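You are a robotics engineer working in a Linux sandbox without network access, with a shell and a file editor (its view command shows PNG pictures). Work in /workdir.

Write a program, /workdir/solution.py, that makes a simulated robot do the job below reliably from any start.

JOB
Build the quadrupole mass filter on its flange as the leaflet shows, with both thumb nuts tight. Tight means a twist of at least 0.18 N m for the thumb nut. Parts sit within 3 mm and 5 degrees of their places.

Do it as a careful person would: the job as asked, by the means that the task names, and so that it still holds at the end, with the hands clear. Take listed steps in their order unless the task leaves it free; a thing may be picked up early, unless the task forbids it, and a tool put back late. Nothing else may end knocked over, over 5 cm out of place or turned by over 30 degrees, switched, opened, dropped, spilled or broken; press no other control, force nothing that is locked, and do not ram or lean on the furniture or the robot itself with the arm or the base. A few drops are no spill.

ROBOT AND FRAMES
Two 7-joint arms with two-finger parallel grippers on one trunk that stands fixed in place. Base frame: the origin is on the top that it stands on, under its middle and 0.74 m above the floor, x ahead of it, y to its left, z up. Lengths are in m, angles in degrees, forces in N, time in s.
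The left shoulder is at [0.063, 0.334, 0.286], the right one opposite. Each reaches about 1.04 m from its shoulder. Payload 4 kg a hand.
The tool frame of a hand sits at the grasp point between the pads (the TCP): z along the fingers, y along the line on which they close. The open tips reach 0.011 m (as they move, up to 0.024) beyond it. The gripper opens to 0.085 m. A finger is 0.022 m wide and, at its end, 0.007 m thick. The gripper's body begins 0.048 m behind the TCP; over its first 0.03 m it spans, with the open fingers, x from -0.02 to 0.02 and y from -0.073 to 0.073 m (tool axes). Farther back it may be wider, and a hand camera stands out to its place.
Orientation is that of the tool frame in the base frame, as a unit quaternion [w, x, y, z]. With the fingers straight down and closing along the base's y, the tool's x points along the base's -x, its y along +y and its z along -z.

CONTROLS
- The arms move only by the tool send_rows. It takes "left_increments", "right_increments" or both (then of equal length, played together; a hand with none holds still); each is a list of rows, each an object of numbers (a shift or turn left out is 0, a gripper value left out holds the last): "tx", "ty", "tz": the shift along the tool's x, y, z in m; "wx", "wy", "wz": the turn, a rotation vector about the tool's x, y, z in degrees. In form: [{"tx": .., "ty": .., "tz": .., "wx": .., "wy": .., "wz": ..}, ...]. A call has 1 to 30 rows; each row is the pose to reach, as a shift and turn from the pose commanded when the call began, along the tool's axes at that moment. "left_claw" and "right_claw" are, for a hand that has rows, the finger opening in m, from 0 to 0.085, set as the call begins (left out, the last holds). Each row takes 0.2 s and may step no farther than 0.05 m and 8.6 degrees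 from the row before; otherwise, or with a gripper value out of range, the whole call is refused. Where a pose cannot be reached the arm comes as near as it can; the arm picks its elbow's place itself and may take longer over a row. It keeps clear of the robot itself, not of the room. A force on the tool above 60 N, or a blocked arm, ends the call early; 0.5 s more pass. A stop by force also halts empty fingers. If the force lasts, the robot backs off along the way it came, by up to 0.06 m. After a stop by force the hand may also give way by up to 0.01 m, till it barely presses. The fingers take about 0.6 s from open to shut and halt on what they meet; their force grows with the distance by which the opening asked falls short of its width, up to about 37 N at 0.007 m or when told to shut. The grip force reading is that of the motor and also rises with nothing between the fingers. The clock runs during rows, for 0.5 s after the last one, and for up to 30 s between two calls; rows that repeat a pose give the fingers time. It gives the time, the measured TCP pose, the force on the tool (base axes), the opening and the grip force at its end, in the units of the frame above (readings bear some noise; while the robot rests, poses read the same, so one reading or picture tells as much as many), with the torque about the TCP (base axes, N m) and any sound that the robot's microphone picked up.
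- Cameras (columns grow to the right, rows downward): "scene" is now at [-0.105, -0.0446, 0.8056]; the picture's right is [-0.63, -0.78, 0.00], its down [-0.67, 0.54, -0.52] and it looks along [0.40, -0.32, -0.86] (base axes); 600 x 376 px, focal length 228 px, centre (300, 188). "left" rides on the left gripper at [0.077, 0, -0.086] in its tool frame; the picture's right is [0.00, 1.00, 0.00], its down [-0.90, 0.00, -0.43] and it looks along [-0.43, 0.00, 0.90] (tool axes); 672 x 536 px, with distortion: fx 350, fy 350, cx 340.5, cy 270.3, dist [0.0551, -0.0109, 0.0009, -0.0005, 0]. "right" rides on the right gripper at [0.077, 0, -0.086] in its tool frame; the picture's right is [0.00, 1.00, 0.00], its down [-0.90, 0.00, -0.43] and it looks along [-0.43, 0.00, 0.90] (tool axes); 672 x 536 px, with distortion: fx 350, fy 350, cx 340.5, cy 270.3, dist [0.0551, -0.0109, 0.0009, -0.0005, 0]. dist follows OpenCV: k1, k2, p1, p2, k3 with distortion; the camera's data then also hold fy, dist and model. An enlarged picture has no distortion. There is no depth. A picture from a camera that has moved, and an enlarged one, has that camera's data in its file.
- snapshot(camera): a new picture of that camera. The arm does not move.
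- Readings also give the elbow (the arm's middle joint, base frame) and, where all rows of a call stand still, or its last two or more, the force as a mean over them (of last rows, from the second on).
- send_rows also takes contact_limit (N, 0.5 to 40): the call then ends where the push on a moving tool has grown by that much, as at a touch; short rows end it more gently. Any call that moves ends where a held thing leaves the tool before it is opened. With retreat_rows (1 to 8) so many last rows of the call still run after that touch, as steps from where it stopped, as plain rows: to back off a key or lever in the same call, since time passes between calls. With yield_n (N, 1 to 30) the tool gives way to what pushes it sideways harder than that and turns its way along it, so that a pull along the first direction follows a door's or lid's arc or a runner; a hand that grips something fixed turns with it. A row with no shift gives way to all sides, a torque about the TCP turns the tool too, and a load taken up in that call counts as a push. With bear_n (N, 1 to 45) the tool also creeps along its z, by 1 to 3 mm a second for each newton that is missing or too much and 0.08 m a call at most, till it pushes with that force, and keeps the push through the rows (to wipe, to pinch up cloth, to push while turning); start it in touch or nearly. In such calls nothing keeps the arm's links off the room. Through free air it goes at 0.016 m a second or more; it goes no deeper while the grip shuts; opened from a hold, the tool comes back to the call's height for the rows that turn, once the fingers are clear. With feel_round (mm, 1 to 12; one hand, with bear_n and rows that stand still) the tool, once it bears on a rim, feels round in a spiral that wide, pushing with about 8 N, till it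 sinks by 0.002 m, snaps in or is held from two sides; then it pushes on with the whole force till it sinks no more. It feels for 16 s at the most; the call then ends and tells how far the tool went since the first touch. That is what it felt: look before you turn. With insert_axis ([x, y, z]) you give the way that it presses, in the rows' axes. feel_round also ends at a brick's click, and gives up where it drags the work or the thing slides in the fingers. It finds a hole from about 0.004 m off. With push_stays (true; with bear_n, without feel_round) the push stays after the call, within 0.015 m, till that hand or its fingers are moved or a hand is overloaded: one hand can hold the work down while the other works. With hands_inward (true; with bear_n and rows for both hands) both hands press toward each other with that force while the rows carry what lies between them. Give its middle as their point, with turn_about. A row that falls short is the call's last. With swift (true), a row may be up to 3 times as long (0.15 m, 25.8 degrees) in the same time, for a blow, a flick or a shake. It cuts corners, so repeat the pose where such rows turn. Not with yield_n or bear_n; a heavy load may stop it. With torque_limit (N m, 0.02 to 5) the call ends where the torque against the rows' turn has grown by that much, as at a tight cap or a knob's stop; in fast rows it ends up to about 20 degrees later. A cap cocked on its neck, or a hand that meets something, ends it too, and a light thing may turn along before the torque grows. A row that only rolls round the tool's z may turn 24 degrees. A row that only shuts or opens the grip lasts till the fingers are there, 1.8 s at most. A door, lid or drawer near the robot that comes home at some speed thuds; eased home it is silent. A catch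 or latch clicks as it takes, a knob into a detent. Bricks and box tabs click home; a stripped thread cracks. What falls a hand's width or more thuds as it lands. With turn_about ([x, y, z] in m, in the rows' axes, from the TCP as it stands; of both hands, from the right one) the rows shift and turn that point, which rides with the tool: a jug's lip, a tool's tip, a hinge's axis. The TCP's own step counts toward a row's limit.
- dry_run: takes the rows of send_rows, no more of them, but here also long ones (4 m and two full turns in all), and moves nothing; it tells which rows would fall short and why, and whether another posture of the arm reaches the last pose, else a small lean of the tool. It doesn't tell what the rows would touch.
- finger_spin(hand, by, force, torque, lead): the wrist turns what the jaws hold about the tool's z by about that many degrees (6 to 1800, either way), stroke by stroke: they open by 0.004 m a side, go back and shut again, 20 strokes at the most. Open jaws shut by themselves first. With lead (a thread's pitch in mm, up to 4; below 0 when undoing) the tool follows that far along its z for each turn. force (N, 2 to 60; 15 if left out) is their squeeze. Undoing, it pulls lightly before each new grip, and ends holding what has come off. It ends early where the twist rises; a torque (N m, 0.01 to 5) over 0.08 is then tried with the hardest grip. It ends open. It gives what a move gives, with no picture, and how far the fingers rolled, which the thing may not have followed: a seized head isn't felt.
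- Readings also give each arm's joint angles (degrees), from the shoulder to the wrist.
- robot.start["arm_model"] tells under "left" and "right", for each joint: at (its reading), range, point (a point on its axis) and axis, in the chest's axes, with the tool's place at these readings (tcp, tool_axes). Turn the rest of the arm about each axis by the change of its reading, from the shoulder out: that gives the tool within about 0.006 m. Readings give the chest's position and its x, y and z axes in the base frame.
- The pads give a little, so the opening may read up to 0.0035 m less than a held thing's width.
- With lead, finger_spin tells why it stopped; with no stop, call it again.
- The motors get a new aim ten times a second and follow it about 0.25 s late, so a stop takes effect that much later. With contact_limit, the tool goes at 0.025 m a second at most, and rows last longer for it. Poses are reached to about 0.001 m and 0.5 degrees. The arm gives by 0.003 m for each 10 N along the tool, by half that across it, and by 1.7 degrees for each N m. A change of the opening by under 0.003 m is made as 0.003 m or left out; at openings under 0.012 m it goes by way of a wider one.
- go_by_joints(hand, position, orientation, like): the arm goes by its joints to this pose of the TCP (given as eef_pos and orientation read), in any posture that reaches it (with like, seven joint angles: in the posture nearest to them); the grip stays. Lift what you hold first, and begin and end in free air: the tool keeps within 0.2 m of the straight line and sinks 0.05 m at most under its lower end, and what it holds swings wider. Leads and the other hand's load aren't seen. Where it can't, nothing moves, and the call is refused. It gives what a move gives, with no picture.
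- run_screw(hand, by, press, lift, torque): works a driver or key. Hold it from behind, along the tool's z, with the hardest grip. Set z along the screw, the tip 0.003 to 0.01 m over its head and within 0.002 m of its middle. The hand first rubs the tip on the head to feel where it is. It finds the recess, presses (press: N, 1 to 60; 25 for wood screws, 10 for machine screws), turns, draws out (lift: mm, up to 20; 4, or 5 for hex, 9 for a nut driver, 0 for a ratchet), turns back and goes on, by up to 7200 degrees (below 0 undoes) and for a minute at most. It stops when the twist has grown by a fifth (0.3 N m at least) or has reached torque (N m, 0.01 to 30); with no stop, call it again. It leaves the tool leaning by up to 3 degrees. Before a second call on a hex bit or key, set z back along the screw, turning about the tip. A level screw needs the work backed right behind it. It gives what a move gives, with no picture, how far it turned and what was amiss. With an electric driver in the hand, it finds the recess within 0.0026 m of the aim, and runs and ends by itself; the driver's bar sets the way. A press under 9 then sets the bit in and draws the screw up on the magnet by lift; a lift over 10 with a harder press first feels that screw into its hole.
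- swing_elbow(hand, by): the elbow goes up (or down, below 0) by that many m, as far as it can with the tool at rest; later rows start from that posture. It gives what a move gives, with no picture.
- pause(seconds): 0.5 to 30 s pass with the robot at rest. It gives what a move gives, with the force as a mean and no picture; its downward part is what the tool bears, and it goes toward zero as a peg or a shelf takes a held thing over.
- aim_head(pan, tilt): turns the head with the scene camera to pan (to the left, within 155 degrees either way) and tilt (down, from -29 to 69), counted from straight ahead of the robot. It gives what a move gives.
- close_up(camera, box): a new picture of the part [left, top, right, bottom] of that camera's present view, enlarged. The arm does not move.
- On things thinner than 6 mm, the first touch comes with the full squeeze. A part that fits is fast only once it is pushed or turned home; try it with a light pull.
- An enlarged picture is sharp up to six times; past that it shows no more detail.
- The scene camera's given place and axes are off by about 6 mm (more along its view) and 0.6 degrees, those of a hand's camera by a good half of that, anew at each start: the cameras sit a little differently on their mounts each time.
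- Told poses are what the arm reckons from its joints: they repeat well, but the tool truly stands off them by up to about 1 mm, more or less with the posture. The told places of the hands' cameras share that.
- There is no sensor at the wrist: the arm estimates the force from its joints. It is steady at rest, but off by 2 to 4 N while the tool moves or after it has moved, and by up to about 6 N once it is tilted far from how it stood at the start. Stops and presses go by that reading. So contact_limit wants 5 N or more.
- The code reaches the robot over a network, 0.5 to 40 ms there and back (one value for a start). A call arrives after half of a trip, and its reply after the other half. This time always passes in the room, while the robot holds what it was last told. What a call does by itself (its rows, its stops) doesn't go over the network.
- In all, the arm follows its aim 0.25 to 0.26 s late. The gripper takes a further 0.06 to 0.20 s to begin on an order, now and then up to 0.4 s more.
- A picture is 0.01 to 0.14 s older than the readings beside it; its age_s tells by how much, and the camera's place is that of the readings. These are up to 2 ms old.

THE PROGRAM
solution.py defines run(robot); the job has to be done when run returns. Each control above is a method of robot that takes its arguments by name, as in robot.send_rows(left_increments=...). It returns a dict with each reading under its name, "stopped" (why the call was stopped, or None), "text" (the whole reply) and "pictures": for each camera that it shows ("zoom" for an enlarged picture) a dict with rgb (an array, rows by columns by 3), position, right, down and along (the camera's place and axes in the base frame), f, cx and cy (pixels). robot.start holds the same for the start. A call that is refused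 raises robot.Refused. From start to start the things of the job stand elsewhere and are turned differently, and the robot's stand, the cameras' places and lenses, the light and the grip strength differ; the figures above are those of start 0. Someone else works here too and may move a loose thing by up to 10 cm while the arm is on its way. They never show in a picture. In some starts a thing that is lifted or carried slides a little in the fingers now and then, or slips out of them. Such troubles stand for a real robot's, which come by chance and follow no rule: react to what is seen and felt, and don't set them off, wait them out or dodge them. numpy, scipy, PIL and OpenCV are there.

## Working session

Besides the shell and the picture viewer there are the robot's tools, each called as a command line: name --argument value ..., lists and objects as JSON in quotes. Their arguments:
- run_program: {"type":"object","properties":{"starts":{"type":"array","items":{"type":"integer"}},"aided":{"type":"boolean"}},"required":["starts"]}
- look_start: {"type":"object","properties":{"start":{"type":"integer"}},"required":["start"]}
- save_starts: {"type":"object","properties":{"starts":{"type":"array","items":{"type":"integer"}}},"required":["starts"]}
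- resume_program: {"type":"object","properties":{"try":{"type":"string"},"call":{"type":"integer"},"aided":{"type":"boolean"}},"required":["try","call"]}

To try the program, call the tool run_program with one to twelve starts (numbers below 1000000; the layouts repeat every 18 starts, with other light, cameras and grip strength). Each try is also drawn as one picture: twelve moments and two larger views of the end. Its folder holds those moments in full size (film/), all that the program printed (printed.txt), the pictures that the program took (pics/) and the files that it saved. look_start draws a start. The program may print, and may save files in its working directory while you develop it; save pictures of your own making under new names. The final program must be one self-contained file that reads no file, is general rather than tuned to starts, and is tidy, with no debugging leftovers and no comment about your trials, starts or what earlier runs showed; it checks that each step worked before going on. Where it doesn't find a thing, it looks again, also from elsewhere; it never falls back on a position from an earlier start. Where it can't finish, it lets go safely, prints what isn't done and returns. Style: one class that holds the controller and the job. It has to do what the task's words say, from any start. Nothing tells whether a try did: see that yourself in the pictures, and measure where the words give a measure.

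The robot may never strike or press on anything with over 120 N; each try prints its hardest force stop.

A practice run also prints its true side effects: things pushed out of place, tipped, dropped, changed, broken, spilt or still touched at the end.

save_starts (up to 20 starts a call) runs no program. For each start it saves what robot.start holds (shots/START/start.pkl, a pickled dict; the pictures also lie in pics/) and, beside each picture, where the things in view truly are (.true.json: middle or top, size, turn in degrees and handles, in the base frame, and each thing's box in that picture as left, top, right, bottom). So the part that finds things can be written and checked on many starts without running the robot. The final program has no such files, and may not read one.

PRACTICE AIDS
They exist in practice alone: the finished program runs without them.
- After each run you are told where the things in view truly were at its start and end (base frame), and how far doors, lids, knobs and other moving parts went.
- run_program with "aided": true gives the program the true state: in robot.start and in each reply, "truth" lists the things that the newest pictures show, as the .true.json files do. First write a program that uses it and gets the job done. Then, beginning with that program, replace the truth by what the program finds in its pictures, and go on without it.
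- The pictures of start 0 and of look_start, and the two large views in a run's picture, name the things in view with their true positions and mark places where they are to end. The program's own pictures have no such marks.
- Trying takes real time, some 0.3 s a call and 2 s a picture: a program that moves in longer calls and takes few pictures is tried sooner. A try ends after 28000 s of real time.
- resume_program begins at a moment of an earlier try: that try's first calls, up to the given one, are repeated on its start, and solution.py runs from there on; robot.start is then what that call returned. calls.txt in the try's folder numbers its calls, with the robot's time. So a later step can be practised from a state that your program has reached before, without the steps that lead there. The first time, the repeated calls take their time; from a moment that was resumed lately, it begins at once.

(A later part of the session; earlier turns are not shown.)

```bash
cd /workdir && cat dev/p0_head.py dev/p0_init.py dev/p1_vision.py
```

```text
"""Builds the quadrupole mass filter on its flange, as its leaflet shows.

Every thing is found by fitting a model of its edges to the pictures. Poses are 4 x 4 matrices in the
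base frame. A thing's own frame lies in the middle of its underside, z up, x along its length.
"""
from contextlib import suppress
from heapq import heappop, heappush
from itertools import count, product
from types import SimpleNamespace

import cv2
import numpy as np
from numpy.linalg import inv, norm
from scipy.linalg import block_diag
from scipy.optimize import least_squares
from scipy.spatial.transform import Rotation

MM = 0.001
UP = np.array([0.0, 0.0, 1.0])
SHOULDER = {"left": np.array([0.063, 0.334, 0.286]), "right": np.array([0.063, -0.334, 0.286])}
OTHER = {"left": "right", "right": "left"}
UPPER_ARM, FOREARM, HAND_LENGTH = 0.421, 0.314, 0.310


def turn(axis, degrees):
    return Rotation.from_euler(axis, degrees, degrees=True).as_matrix()


def rotation(vector):
    return Rotation.from_rotvec(vector).as_matrix()


def rotation_vector(axes):
    return Rotation.from_matrix(axes).as_rotvec()


def frame(place=(0, 0, 0), axes=np.eye(3)):
    pose = np.eye(4)
    pose[:3, :3], pose[:3, 3] = axes, place
    return pose


def shifted(pose, by):
    return frame(pose[:3, 3] + by, pose[:3, :3])


def carry(pose, points):
    return np.asarray(points) @ pose[:3, :3].T + pose[:3, 3]


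def distance(a, b):
    return norm(a[:3, 3] - b[:3, 3])


def alike(a, b, within):
    """Whether two poses lie so near each other, and are turned by less than 4 degrees."""
    return distance(a, b) < within and norm(rotation_vector(a[:3, :3].T @ b[:3, :3])) < np.radians(4)


def unit(vectors):
    return vectors / np.maximum(norm(vectors, axis=-1, keepdims=True), 1e-12)


def azimuth(vector):
    return np.degrees(np.arctan2(vector[1], vector[0]))


def angle(a, b):
    return np.degrees(np.arccos(np.clip(unit(a) @ unit(b), -1, 1)))


def wrap(degrees):
    return (degrees + 180) % 360 - 180


def swing(a, b):
    """The shortest turn from one direction to another, as a rotation vector."""
    return unit(np.cross(a, b)) * np.radians(angle(a, b))


def down(yaw, lean=0):
    """Tool axes with the fingers down and the wrist leaning toward the yaw."""
    return turn("z", yaw) @ turn("y", lean) @ np.diag([-1.0, 1.0, -1.0])


def fingertip(opening):
    """How far the fingers reach beyond the TCP."""
    return np.sqrt(0.05715 ** 2 - (opening / 2 - 0.0052) ** 2) - 0.0328


# An edge model has one row for each sample, in mm: point, direction, the normals of the two faces
# that meet there, and the radius by which the edge is rounded.
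def samples(points, direction, face_a, face_b, radius=0.0):
    columns = [np.broadcast_to(np.asarray(c, float), np.shape(points)) for c in (points, direction, face_a, face_b)]
    return np.column_stack(columns + [np.full(len(points), radius)])


def circle(radius, z, x=0, y=0, up=1, outer=False, rounding=0.0):
    a = np.linspace(0, 2 * np.pi, int(np.clip(4 * radius, 14, 64)), endpoint=False)
    out = np.column_stack([np.cos(a), np.sin(a), 0 * a])
    return samples(out * radius + (x, y, z), np.cross(UP, out), up * UP, out if outer else up * UP, rounding)


def line(a, b, face_a, face_b, radius=0.0):
    a, b = np.array(a, float), np.array(b, float)
    number = int(np.clip(norm(b - a) / 2.5, 2, 28))
    return samples(a + np.outer((np.arange(number) + 0.5) / number, b - a), unit(b - a), face_a, face_b, radius)


def shaft(radius, low, high, x=0):
    return np.vstack([line((x, 0, low), (x, 0, high), 0, 0, side * radius) for side in (-1, 1)])


def block(length, width, low, high, x=0, y=0):
    rows = []
    for sign, (z, up) in product((-1, 1), ((low, -UP), (high, UP))):
        across, along = y + sign * width / 2, x + sign * length / 2
        rows.append(line((x - length / 2, across, z), (x + length / 2, across, z), up, (0, sign, 0)))
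        rows.append(line((along, y - width / 2, z), (along, y + width / 2, z), up, (sign, 0, 0)))
    return np.vstack(rows)


def plate(height, centre_face=None, rod_faces=()):
    rows = [block(92, 40, 0, height), circle(2.5, 0, up=-1)]
    rows.append(circle(2.5, height) if centre_face is None else centre_face)
    for up in (-1, 1):
        rows += [circle(3.6, height * (up > 0), x, up=up) for x in (-34, 34)]
        rows += [circle(6.35, height * (up > 0), x, y, up) for x, y in product((-8, 8), repeat=2) if up in rod_faces]
    return np.vstack(rows)


def tube(height):
    ends = [circle(r, height * (up > 0), up=up) for up in (-1, 1) for r in (4.0, 6.6)]
    rims = [circle(6.6, z, up=up, outer=True, rounding=0.4) for z, up in ((0.4, -1), (height - 0.4, 1))]
    return np.vstack(ends + rims + [shaft(7, 1, height - 1)])


BOLT_HOLES = [(52 * np.cos(a), 52 * np.sin(a)) for a in np.radians(np.arange(22.5, 360, 45))]
PANEL = [(-210, -96, 0), (210, -96, 0), (210, 57, 265), (-210, 57, 265)]
EDGES = {
    "flange": np.vstack([circle(3.15, 16, x, y) for x, y in BOLT_HOLES] + [circle(59, 16)]),
    "studs": np.vstack([shaft(3, 30, 150, x) for x in (-34, 34)] + [circle(2, 153, x) for x in (-34, 34)]),
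    "leaflet": np.vstack([line(a, b, UP, UP) for a, b in zip(PANEL, PANEL[1:] + PANEL[:1])]),
    "pole board": np.vstack([block(184, 152, 0, 8), block(160, 24, 8, 38, y=56)]),
    "lens board": np.vstack([block(224, 140, 0, 8)] + [block(6, 34, 8, 16, x) for x in (-82, -38, 38, 82)]),
    "entrance lens": plate(3),
    "white collar": plate(16, rod_faces=(1,)),
    "pink collar": plate(12, rod_faces=(-1, 1)),
    "exit lens": plate(3, np.vstack([circle(8, 7, outer=True), circle(4, 7)])),
    "sleeve": tube(64),
    "spacer": tube(15),
    "rod": np.vstack([shaft(6, 3, 97), circle(4, 0, up=-1), circle(4, 100),
                      circle(6, 2.4, up=-1, outer=True, rounding=0.01), circle(6, 97.6, outer=True, rounding=0.01)]),
    "rod outline": np.vstack([shaft(6, 3, 97)] + [circle(4, z, up=up, outer=True, rounding=0.01)
                                                  for z, up in ((0, -1), (100, 1))]),
    "nut": np.vstack([circle(12.4, 15, up=-1, outer=True), circle(12.8, 14.2, outer=True, rounding=0.01),
                      circle(12.8, 5, up=-1, outer=True), circle(3.85, 15), shaft(12.8, 5, 14),
                      circle(3.85, 0, up=-1), circle(6.6, 0, up=-1), shaft(7, 0, 5)]),
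}
FLANGE = np.vstack([EDGES["flange"], EDGES["studs"]])


# A solid is a box whose upright edges may be rounded: middle, axes, half sizes and that radius.
def solid(low, high, length=0, width=0, radius=0, x=0, y=0):
    sizes = np.array([length / 2, width / 2, (high - low) / 2, radius])
    return np.r_[x * MM, y * MM, (low + high) / 2 * MM, np.eye(3).ravel(), sizes * MM]


def placed(solids, pose):
    solids = np.reshape(solids, (-1, 16))
    axes = solids[:, 3:12].reshape(-1, 3, 3) @ pose[:3, :3].T
    return np.column_stack([carry(pose, solids[:, :3]), axes.reshape(-1, 9), solids[:, 12:]])


def box_sizes(solids):
    return solids[..., 12:15] + solids[..., 15:] * (1, 1, 0)


def corners(one):
    return one[:3] + (np.array(list(product((-1, 1), repeat=3))) * box_sizes(one)) @ one[3:12].reshape(3, 3)


def flipped(kind, pose):
    return pose @ frame(PARTS[kind].height * UP, turn("x", 180))


def middle_of(kind, pose):
    return carry(pose, PARTS[kind].height / 2 * UP)


def outline(kind, pose):
    return np.vstack([corners(one) for one in placed(SOLIDS[kind], pose)])


def gaps(poses, own, others):
    """For each pose, how near the solids that ride on it come to each of the others; up to 30 mm."""
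    moved = np.array([placed(own, pose) for pose in poses])
    apart = others[:, :3] - moved[:, :, None, :3]
    sizes = norm(box_sizes(own), axis=1)[:, None] + norm(box_sizes(others), axis=1)
    result = np.full(apart.shape[:3], 30 * MM)
    near = np.nonzero(norm(apart, axis=3) - sizes < 30 * MM)
    a, b, apart = moved[near[:2]], others[near[2]], apart[near][:, :, None]
    axes_a, axes_b = a[:, 3:12].reshape(-1, 3, 3), b[:, 3:12].reshape(-1, 3, 3)
    nearest = np.clip((axes_a @ apart)[..., 0], -box_sizes(a), box_sizes(a))
    radial = (apart[..., 0] - np.einsum("ki,kij->kj", nearest, axes_a))[:, None]
    radial = radial @ axes_b[:, :2].transpose(0, 2, 1) @ axes_b[:, :2]
    crossed = np.cross(axes_a[:, :, None], axes_b[:, None]).reshape(-1, 9, 3)
    ways = unit(np.hstack([axes_a, axes_b, crossed, radial]) + 1e-9)
    gap = np.abs(ways @ apart)[..., 0]
    for one, axes in ((a, axes_a), (b, axes_b)):
        local = np.abs(ways @ axes.transpose(0, 2, 1))
        gap -= (local @ one[:, 12:15, None])[..., 0] + norm(local[..., :2], axis=2) * one[:, 15:]
    result[near] = np.minimum(gap.max(1), 30 * MM)
    return result.min(1)


def hand_solids(width, opening):
    """The space that a hand takes while its fingers move between two openings; the fingers come first."""
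    tip, inner, outer = fingertip(width) / MM, width / 2 / MM, opening / 2 / MM
    links = ((tip - 38, tip, 22, 7.5), (tip - 55, tip - 20, 28, 20), (-80, tip - 38, 40, 32))
    fingers = [solid(low, high, length, outer + thick - inner, y=side * (outer + thick + inner) / 2)
               for (low, high, length, thick), side in product(links, (-1, 1))]
    body = [solid(-80, -48, 40, 80), solid(-350, -80, radius=46), solid(-130, -76, 82, 50, x=62)]
    knuckle = frame(np.array([0, 56 + outer / 7, -64 - outer / 2]) * MM, turn("x", 39 - 1.08 * outer))
    outer_links = [placed(solid(-7, 54, 28, 14), frame(axes=turn("z", side)) @ knuckle) for side in (0, 180)]
    return np.vstack(fingers + body + outer_links)


NOTHING = np.zeros((0, 16))
TABLE = solid(-100, 0, 4000, 4000)
SOLIDS = {
    "flange": [solid(0, 16, radius=59)] + [solid(16, high, radius=radius, x=x)
                                           for x in (-34, 34) for high, radius in ((24, 7), (153, 3))],
    "leaflet": placed(solid(0, 320, 440, 30), frame((0, -0.09, 0), turn("x", -30))),
    "pole board": [solid(0, 8, 184, 152), solid(8, 38, 160, 24, y=56)] + [solid(8, 20, radius=3, x=x)
                                                                          for x in (-66, -22, 22, 66)],
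    "lens board": [solid(0, 8, 224, 140)] + [solid(8, 16, 6, 124, x=x) for x in (-82, -38, 38, 82)],
    "entrance lens": [solid(0, 3, 92, 40)],
    "white collar": [solid(0, 16, 92, 40)],
    "pink collar": [solid(0, 12, 92, 40)],
    "exit lens": [solid(0, 3, 92, 40), solid(3, 7, radius=8)],
    "sleeve": [solid(0, 64, radius=7)],
    "spacer": [solid(0, 15, radius=7)],
    "rod": [solid(0, 100, radius=6)],
    "nut": [solid(0, 15, radius=12.8)],
}


def part(board, height, width, either_way, depths, red_green, red_blue, brightness=(0, 9)):
    """A part's measures, how deep the fingers may take it, and the ranges of its colour's log ratios."""
    return SimpleNamespace(board=board, height=height * MM, width=width * MM, depths=np.array(depths) * MM,
                           round=width < 40, long=height > 40, either_way=either_way,
                           colour=np.array([red_green, red_blue, brightness]))


PARTS = {
    "entrance lens": part("lens board", 3, 40, True, (7, 4.5, 2.3, 0), (-0.12, 0.1), (-0.35, 0.22)),
    "white collar": part("lens board", 16, 40, False, (11, 8, 5), (-0.1, 0.09), (-0.2, 0.22), (0.85, 9)),
    "pink collar": part("lens board", 12, 40, True, (10, 7, 4.5), (0.08, 0.4), (0.03, 0.5)),
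    "exit lens": part("lens board", 3, 40, False, (7, 4.5, 2.3, 0, -2), (-0.05, 0.5), (0.45, 3)),
    "sleeve": part("pole board", 64, 14, True, (14, 20, 28, 3), (-0.15, 0.09), (-0.35, 0.2)),
    "spacer": part("pole board", 15, 14, True, (11, 8), (0.02, 0.26), (0.18, 0.65)),
    "rod": part("pole board", 100, 12, True, (9, 13, 21, 32, 44, 3), (-0.05, 0.5), (0.6, 3)),
    "nut": part("pole board", 15, 25, False, (10, 7.5, 5), (-0.25, 0.2), (-0.4, 0.25), (0, 0.56)),
}


def step(kind, x, y, z, latest, entry=153):
    """Where a part sits on the flange, the height from which it may be let go, and where it first meets a guide."""
    return SimpleNamespace(kind=kind, seat=np.array([x, y, z]) * MM, latest=latest * MM, entry=entry * MM)


STEPS = [
    step("entrance lens", 0, 0, 24, 68),
    step("white collar", 0, 0, 27, 71),
    *(step("sleeve", x, 0, 43, 79) for x in (-34, 34)),
    step("pink collar", 0, 0, 107, 126),
    *(step("rod", x, y, 31, 67, entry=119) for x, y in ((-8, 8), (8, -8), (8, 8), (-8, -8))),
    *(step("spacer", x, 0, 119, 129) for x in (-34, 34)),
    step("exit lens", 0, 0, 134, 146),
    *(step("nut", x, 0, 137, 143) for x in (-34, 34)),
]
FLANGE_VIEWS = [(90, 22, 60), (-90, 22, -60), (0, 22, 0), (180, 22, 0), (45, 22, 0), (-135, 22, 0)]
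STUD_STEP = 135 * MM  # below it the studs are a little thicker
THREAD_START = 143.3 * MM  # a nut slides down to here before it has to be turned
TIGHT = 0.18  # N m


class Builder:
    """Controls the robot and does the job. A setback is raised as a RuntimeError."""

    def __init__(self, robot):
        self.robot, self.now = robot, robot.start
        self.setbacks = RuntimeError, ValueError, cv2.error, robot.Refused
        self.dice = np.random.default_rng(0)
        self.aim = {hand: self.tool(hand) for hand in SHOULDER}
        self.lenses = {hand: self.prepared(robot.start["pictures"][hand]) for hand in SHOULDER}
        for hand, lens in self.lenses.items():
            lens.pose = inv(self.aim[hand]) @ lens.pose
        self.mounts = {hand: np.eye(4) for hand in SHOULDER}
        self.parked = set()
        self.flange, self.boards, self.leaflet = np.eye(4), {}, NOTHING
        self.leads = {"lens board": [], "pole board": []}  # where the head's camera suggests each board
        self.loose, self.seated, self.held = [], [], None
        self.released = []  # where parts have left the fingers in the present step
        self.missed = []  # poses of the tool in which it has failed to take a part since it last held one
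        self.astray = {}  # for kinds of part that have left their board: where one was last known to be

    # ---- Finding things in pictures ----

    @staticmethod
    def project(picture, points):
        local = (points - picture.pose[:3, 3]) @ picture.pose[:3, :3]
        return local[..., :2] / np.maximum(local[..., 2:], 0.01) * picture.f + picture.centre

    @staticmethod
    def margins(picture, at):
        """How far these pixels lie within the part of a picture that can be used."""
        column, row = np.moveaxis(np.clip(at + 0.5, 0, np.array(picture.margin.shape[::-1]) - 1).astype(int), -1, 0)
        return picture.margin[row, column]

    @staticmethod
    def visible_edges(edges, pose, eye):
        """The points and directions of those edges of a thing that face the eye."""
        points, along, face_a, face_b = edges[:, 0:3] * MM, edges[:, 3:6], edges[:, 6:9], edges[:, 9:12]
        radius = edges[:, 12:] * MM
        sight = carry(inv(pose), eye) - points
        front_a, front_b = np.sum(face_a * sight, 1) >= 0, np.sum(face_b * sight, 1) > 0
        side = unit(np.cross(along, sight))
        side[np.sum(side * (face_a + face_b), 1) < 0] *= -1
        shown = np.where(radius[:, 0] == 0, front_a | front_b, front_a ^ front_b)
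        return carry(pose, (points + radius * side)[shown]), along[shown] @ pose[:3, :3].T

    @staticmethod
    def in_sight(points, eye, solids):
        """Which points no solid hides from the eye."""
        axes, sizes = solids[:, 3:12].reshape(-1, 3, 3), box_sizes(solids)[:, None] - 0.3 * MM
        begin = (points - solids[:, None, :3]) @ axes.transpose(0, 2, 1)
        way = (eye - points) @ axes.transpose(0, 2, 1) + 1e-12
        enter, leave = np.sort([(-sizes - begin) / way, (sizes - begin) / way], axis=0)
        return ~np.any(np.maximum(enter.max(2), 0.003) < np.minimum(leave.min(2), 1), axis=0)

    def uncovered(self, edges, pose, picture, solids):
        return edges[self.in_sight(carry(pose, edges[:, :3] * MM), picture.pose[:3, 3], solids)]

    @staticmethod
    def edge_field(image):
        """For each pixel the edge's direction, at its double angle, with a length of up to 1 for its strength."""
        smooth = cv2.GaussianBlur(image, (0, 0), 1.0)
        gx, gy = cv2.Sobel(smooth, -1, 1, 0, scale=1 / 8), cv2.Sobel(smooth, -1, 0, 1, scale=1 / 8)
        field = np.dstack([np.mean(gx * gx - gy * gy, 2), np.mean(2 * gx * gy, 2)])
        strength = norm(field, axis=2, keepdims=True)
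        return field / (strength + 0.02 * np.sqrt(strength) + 1e-5)

    @staticmethod
    def double_angle(directions):
        x, y = np.moveaxis(unit(directions), -1, 0)
        return np.stack([y * y - x * x, -2 * x * y], axis=-1)

    def top_view(self, pictures, middle, reach, pixel):
        """The edge field of the level plane through a point, as seen from straight above."""
        steps = np.arange(-int(reach / pixel), int(reach / pixel) + 1) * pixel
        places = np.dstack(np.meshgrid(steps, steps, 0.0)) + middle
        field, weight = np.zeros(places.shape[:2] + (2,), np.float32), np.zeros(places.shape[:2])
        for picture in pictures:
            at = self.project(picture, places).astype(np.float32)
            blur = 0.4 * pixel * picture.f / norm(picture.pose[:3, 3] - middle)
            flat = cv2.remap(cv2.GaussianBlur(picture.log, (0, 0), blur), at, None, cv2.INTER_LINEAR,
                             borderMode=cv2.BORDER_REPLICATE)
            margin = self.margins(picture, at)
            better = margin > np.maximum(weight, 3)
            field[better], weight[better] = self.edge_field(flat)[better], margin[better]
        return field, places

    def search(self, pictures, edges, rest, middle, reach, most, level, pixel, yaws, band=4.5 * MM):
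        """The likeliest poses of a thing that rests as given, by those of its edges that lie near a level."""
        field, places = self.top_view(pictures, np.r_[middle[:2], level], reach, pixel)
        best, best_yaw = np.zeros(field.shape[:2]), np.zeros(field.shape[:2])
        for yaw in yaws:
            points, along = self.visible_edges(edges, frame(axes=turn("z", yaw)) @ rest, 10 * UP)
            near = np.abs(points[:, 2] - level) < band
            cells = np.round(points[near, :2] / pixel).astype(int)
            half = np.abs(cells).max()
            kernel = np.zeros((2 * half + 1, 2 * half + 1, 2), np.float32)
            np.add.at(kernel, (cells[:, 1] + half, cells[:, 0] + half), self.double_angle(along[near, :2]) / near.sum())
            score = sum(cv2.filter2D(field[..., i], -1, kernel[..., i], borderType=cv2.BORDER_CONSTANT) for i in (0, 1))
            best_yaw[score > best] = yaw
            best = np.maximum(best, score)
        peaks = np.argwhere((best == cv2.dilate(best, np.ones((7, 7)))) & (best > 0.15))
        peaks = sorted(map(tuple, peaks), key=lambda p: -best[p])[:most]
        return [frame(places[p] * (1, 1, 0), turn("z", best_yaw[p])) @ rest for p in peaks]

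    @staticmethod
    def nudged(pose, pivot, by):
        """The pose after a shift and a turn about the pivot."""
        turned = rotation(by[3:])
        return frame(pivot + by[:3] + turned @ (pose[:3, 3] - pivot), turned @ pose[:3, :3])

    def agreement(self, picture, points, wanted, shrink=1):
        """How well the edges of a picture, shrunk by a factor, run as wanted at each set of points."""
        if shrink not in picture.fields:
            small = cv2.resize(picture.log, None, fx=1 / shrink, fy=1 / shrink, interpolation=cv2.INTER_AREA)
            picture.fields[shrink] = np.pad(self.edge_field(small), ((1, 1), (1, 1), (0, 0)))
        field, at = picture.fields[shrink], ((self.project(picture, points) + 0.5) / shrink + 1).astype(int)
        found = field[at[..., 1].clip(0, field.shape[0] - 1), at[..., 0].clip(0, field.shape[1] - 1)]
        return np.sum(found * wanted, 2).mean(1)

    def rough_fits(self, views, pose, pivot, spread):
        """A few nudges within the spread that lay the model roughly on the edges of each view."""
        probes = []
        for picture, edges in views:
            points, along = self.visible_edges(edges, pose, picture.pose[:3, 3])
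            if len(points) < 12:
                return []
            points, along = points[::len(points) // 120 + 1], along[::len(points) // 120 + 1]
            wanted = self.double_angle(self.project(picture, points + along * MM) - self.project(picture, points))
            probes.append((picture, points - pivot, wanted, norm(pivot - picture.pose[:3, 3]) / picture.f))
        nudges, width = np.zeros((1, 6)), 1.0
        for grain, keep in 2 * [(1.0 * MM, 24)] + 2 * [(0.6 * MM, 12)] + 2 * [(0.35 * MM, 4)]:
            fresh = nudges[self.dice.integers(len(nudges), size=900)] + width * self.dice.normal(size=(900, 6))
            nudges = np.vstack([nudges, fresh])
            moves = nudges @ spread.T
            turns, places = rotation(-moves[:, 3:]), pivot + moves[:, None, :3]
            scores = [self.agreement(picture, arms @ turns + places, wanted, int(max(1, round(grain / pixel))))
                      for picture, arms, wanted, pixel in probes]
            nudges = nudges[np.argsort(0.004 * np.sum(nudges ** 2, 1) - np.mean(scores, 0))[:keep]]
            width *= 0.6
        return nudges

    def edge_offsets(self, picture, edges, pose, reach):
        """For the model's points in view: how far off the nearest clear edge lies, and in which direction."""
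        points, along = self.visible_edges(edges, pose, picture.pose[:3, 3])
        at = self.project(picture, points)
        inside = self.margins(picture, at) > 3
        if inside.sum() < 12:
            return None
        points, along, at = points[inside], along[inside], at[inside]
        tangent = unit(self.project(picture, points + along * MM) - at)
        normal = tangent[:, ::-1] * (1, -1)
        pixel = ((points - picture.pose[:3, 3]) @ picture.pose[:3, 2]) / picture.f
        span = max(reach / pixel.mean(), 1.2)
        steps = np.arange(-int(4 * span) - 1, int(4 * span) + 2) / 2
        probes = (at[:, None] + normal[:, None] * steps[:, None]).astype(np.float32)
        gx, gy = (cv2.remap(g, probes, None, cv2.INTER_LINEAR) for g in picture.gradient)
        across, aslant = (norm(gx * d[:, None, :1] + gy * d[:, None, 1:], axis=2) for d in (normal, tangent))
        before, here, after = across[:, :-2], across[:, 1:-1], across[:, 2:]
        peak = (here >= before) & (here > after) & (here > 2 * aslant[:, 1:-1]) & (here > picture.grain)
        merit = peak * here / (here + 3 * picture.grain) * np.exp(-0.5 * (steps[1:-1] / span) ** 2)
        pick = np.arange(len(at)), merit.argmax(1)
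        bend = np.maximum(2 * here[pick] - before[pick] - after[pick], 1e-9)
        offset = (steps[1:-1][pick[1]] + 0.25 * (after[pick] - before[pick]) / bend) * pixel
        sideways = np.cross(along, unit(points - picture.pose[:3, 3]))
        sideways *= np.sign(np.sum((sideways @ picture.pose[:3, :2]) * normal, 1))[:, None]
        scale = max(reach / 2, 0.6 * pixel.mean())
        met = (merit[pick] > 0) * np.exp(-0.5 * (offset / (1.5 * scale)) ** 2)
        return SimpleNamespace(points=points, sideways=unit(sideways), offset=offset,
                               weight=(merit[pick] > 0) / (scale ** 2 + offset ** 2) / 9,
                               support=met.mean() * min(1.0, inside.mean() / 0.7), clarity=np.mean(met * merit[pick]),
                               evidence=(met - 0.35) @ norm(sideways, axis=1))

    def fit(self, pictures, edges, pose, shift, twist, axes=(np.eye(3), np.eye(3)), pivot=None, screens=NOTHING):
        """Fits a model to pictures, near a pose that may be off by so many mm and degrees along the given axes.

        Gives the pose; as support, the least share of the model's edges that a picture shows there; and as evidence,
        how far those that show outweigh those that do not. Edges behind the screens are left out. Each further
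        camera may stand a little off its told place.
        """
        views = [(picture, self.uncovered(edges, pose, picture, screens)) for picture in pictures]
        best = SimpleNamespace(pose=pose, support=0.0, merit=-1.0, evidence=0.0)
        if min(len(shown) for _, shown in views) < 20:
            return best
        pivot = carry(pose, views[0][1][:, :3].mean(0) * MM) if pivot is None else pivot
        spread = block_diag(*axes) * np.r_[np.multiply(shift, MM), np.radians(twist)]
        spreads = [np.hstack([spread, np.kron(which[1:], 0.6 * MM * np.eye(6, 3))]) for which in np.eye(len(views))]
        for nudge in self.rough_fits(views, pose, pivot, spread):
            nudge = np.r_[nudge, np.zeros(3 * len(views) - 3)]
            for reach in np.array([0.9, 0.6, 0.45, 0.3, 0.2, 0.2, 0.2]) * MM:
                seen = [self.edge_offsets(*view, self.nudged(pose, pivot, own @ nudge), reach)
                        for view, own in zip(views, spreads)]
                if not all(seen):
                    break
                stiffness, pull = np.eye(len(nudge)), -nudge
                for one, own in zip(seen, spreads):
                    arms = one.points - pivot - own[:3] @ nudge
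                    slope = np.hstack([one.sideways, np.cross(arms, one.sideways)]) @ own
                    stiffness += slope.T * one.weight @ slope
                    pull += slope.T * one.weight @ one.offset
                nudge = nudge + np.linalg.solve(stiffness, pull)
            else:
                merit = np.mean([one.support + 0.3 * one.clarity for one in seen]) - 0.004 * nudge @ nudge
                if merit > best.merit:
                    best = SimpleNamespace(pose=self.nudged(pose, pivot, spreads[0] @ nudge), merit=merit,
                                           support=min(one.support for one in seen),
                                           evidence=sum(one.evidence for one in seen))
        return best

    @staticmethod
    def with_edges(picture, log):
        """The picture with the edges of an image of its log brightness."""
        smooth = cv2.GaussianBlur(log, (0, 0), 1.0)
        gradient = [cv2.Sobel(smooth, -1, *order, scale=1 / 8) for order in ((1, 0), (0, 1))]
        grain = max(0.004, 2.5 * float(np.median(norm(gradient[0], axis=2))))
        return SimpleNamespace(**{**vars(picture), "log": log, "gradient": gradient, "grain": grain, "fields": {}})

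    def prepared(self, shot, mount=np.eye(4), hidden=()):
        """A picture with what the fits need; hidden lists the solids that block its view."""
        axes = Rotation.from_matrix(np.column_stack([shot["right"], shot["down"], shot["along"]])).as_matrix()
        picture = SimpleNamespace(rgb=shot["rgb"], f=shot["f"], centre=np.array([shot["cx"], shot["cy"]]) - 0.5,
                                  pose=frame(shot["position"], axes) @ mount, white=np.percentile(shot["rgb"], 70))
        clear = np.pad(np.ones(np.subtract(picture.rgb.shape[:2], 2), np.uint8), 1)
        for one in hidden:
            cv2.fillConvexPoly(clear, cv2.convexHull(self.project(picture, corners(one)).astype(np.int32)), 0)
        picture.margin = cv2.distanceTransform(clear, cv2.DIST_L2, 3)
        return self.with_edges(picture, np.log(np.asarray(picture.rgb, np.float32) + 30))

    def golden(self, picture):
        """The picture with only the outlines of what is golden, without gleams and shadows."""
        gold = cv2.GaussianBlur(picture.log[..., 0] - picture.log[..., 2], (0, 0), 0.7)
        gold = np.clip(gold - np.percentile(gold, 60), 0.1, 0.5)
        gleam = int(4 * MM * picture.f / picture.pose[2, 3]) | 1
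        gold = cv2.morphologyEx(gold, cv2.MORPH_CLOSE, np.ones((gleam, gleam)))
        return self.with_edges(picture, np.dstack([gold] * 3))

    @staticmethod
    def solve_mount(sightings, flange):
        """The camera's true place on its mount, and the flange's pose, from several views of the flange."""
        def poses(x):
            return frame(x[:3], rotation(x[3:6])), frame(flange[:3, 3] + x[6:9], rotation(x[9:]) @ flange[:3, :3])

        def misfit(x):
            mount, pose = poses(x)
            errors = [inv(pose) @ camera @ mount @ seen for camera, seen in sightings]
            rows = [np.r_[e[:3, 3] / (0.3 * MM), rotation_vector(e[:3, :3]) / 0.0007] for e in errors]
            return np.concatenate(rows + [x[:3] / (5 * MM), x[3:6] / 0.01, [pose[2, 3] / MM], x[9:11] / 0.002])

        solved = least_squares(misfit, np.zeros(12), x_scale=MM, loss="soft_l1", f_scale=2)
        return *poses(solved.x), np.abs(solved.fun[:6 * len(sightings)]).max()
```

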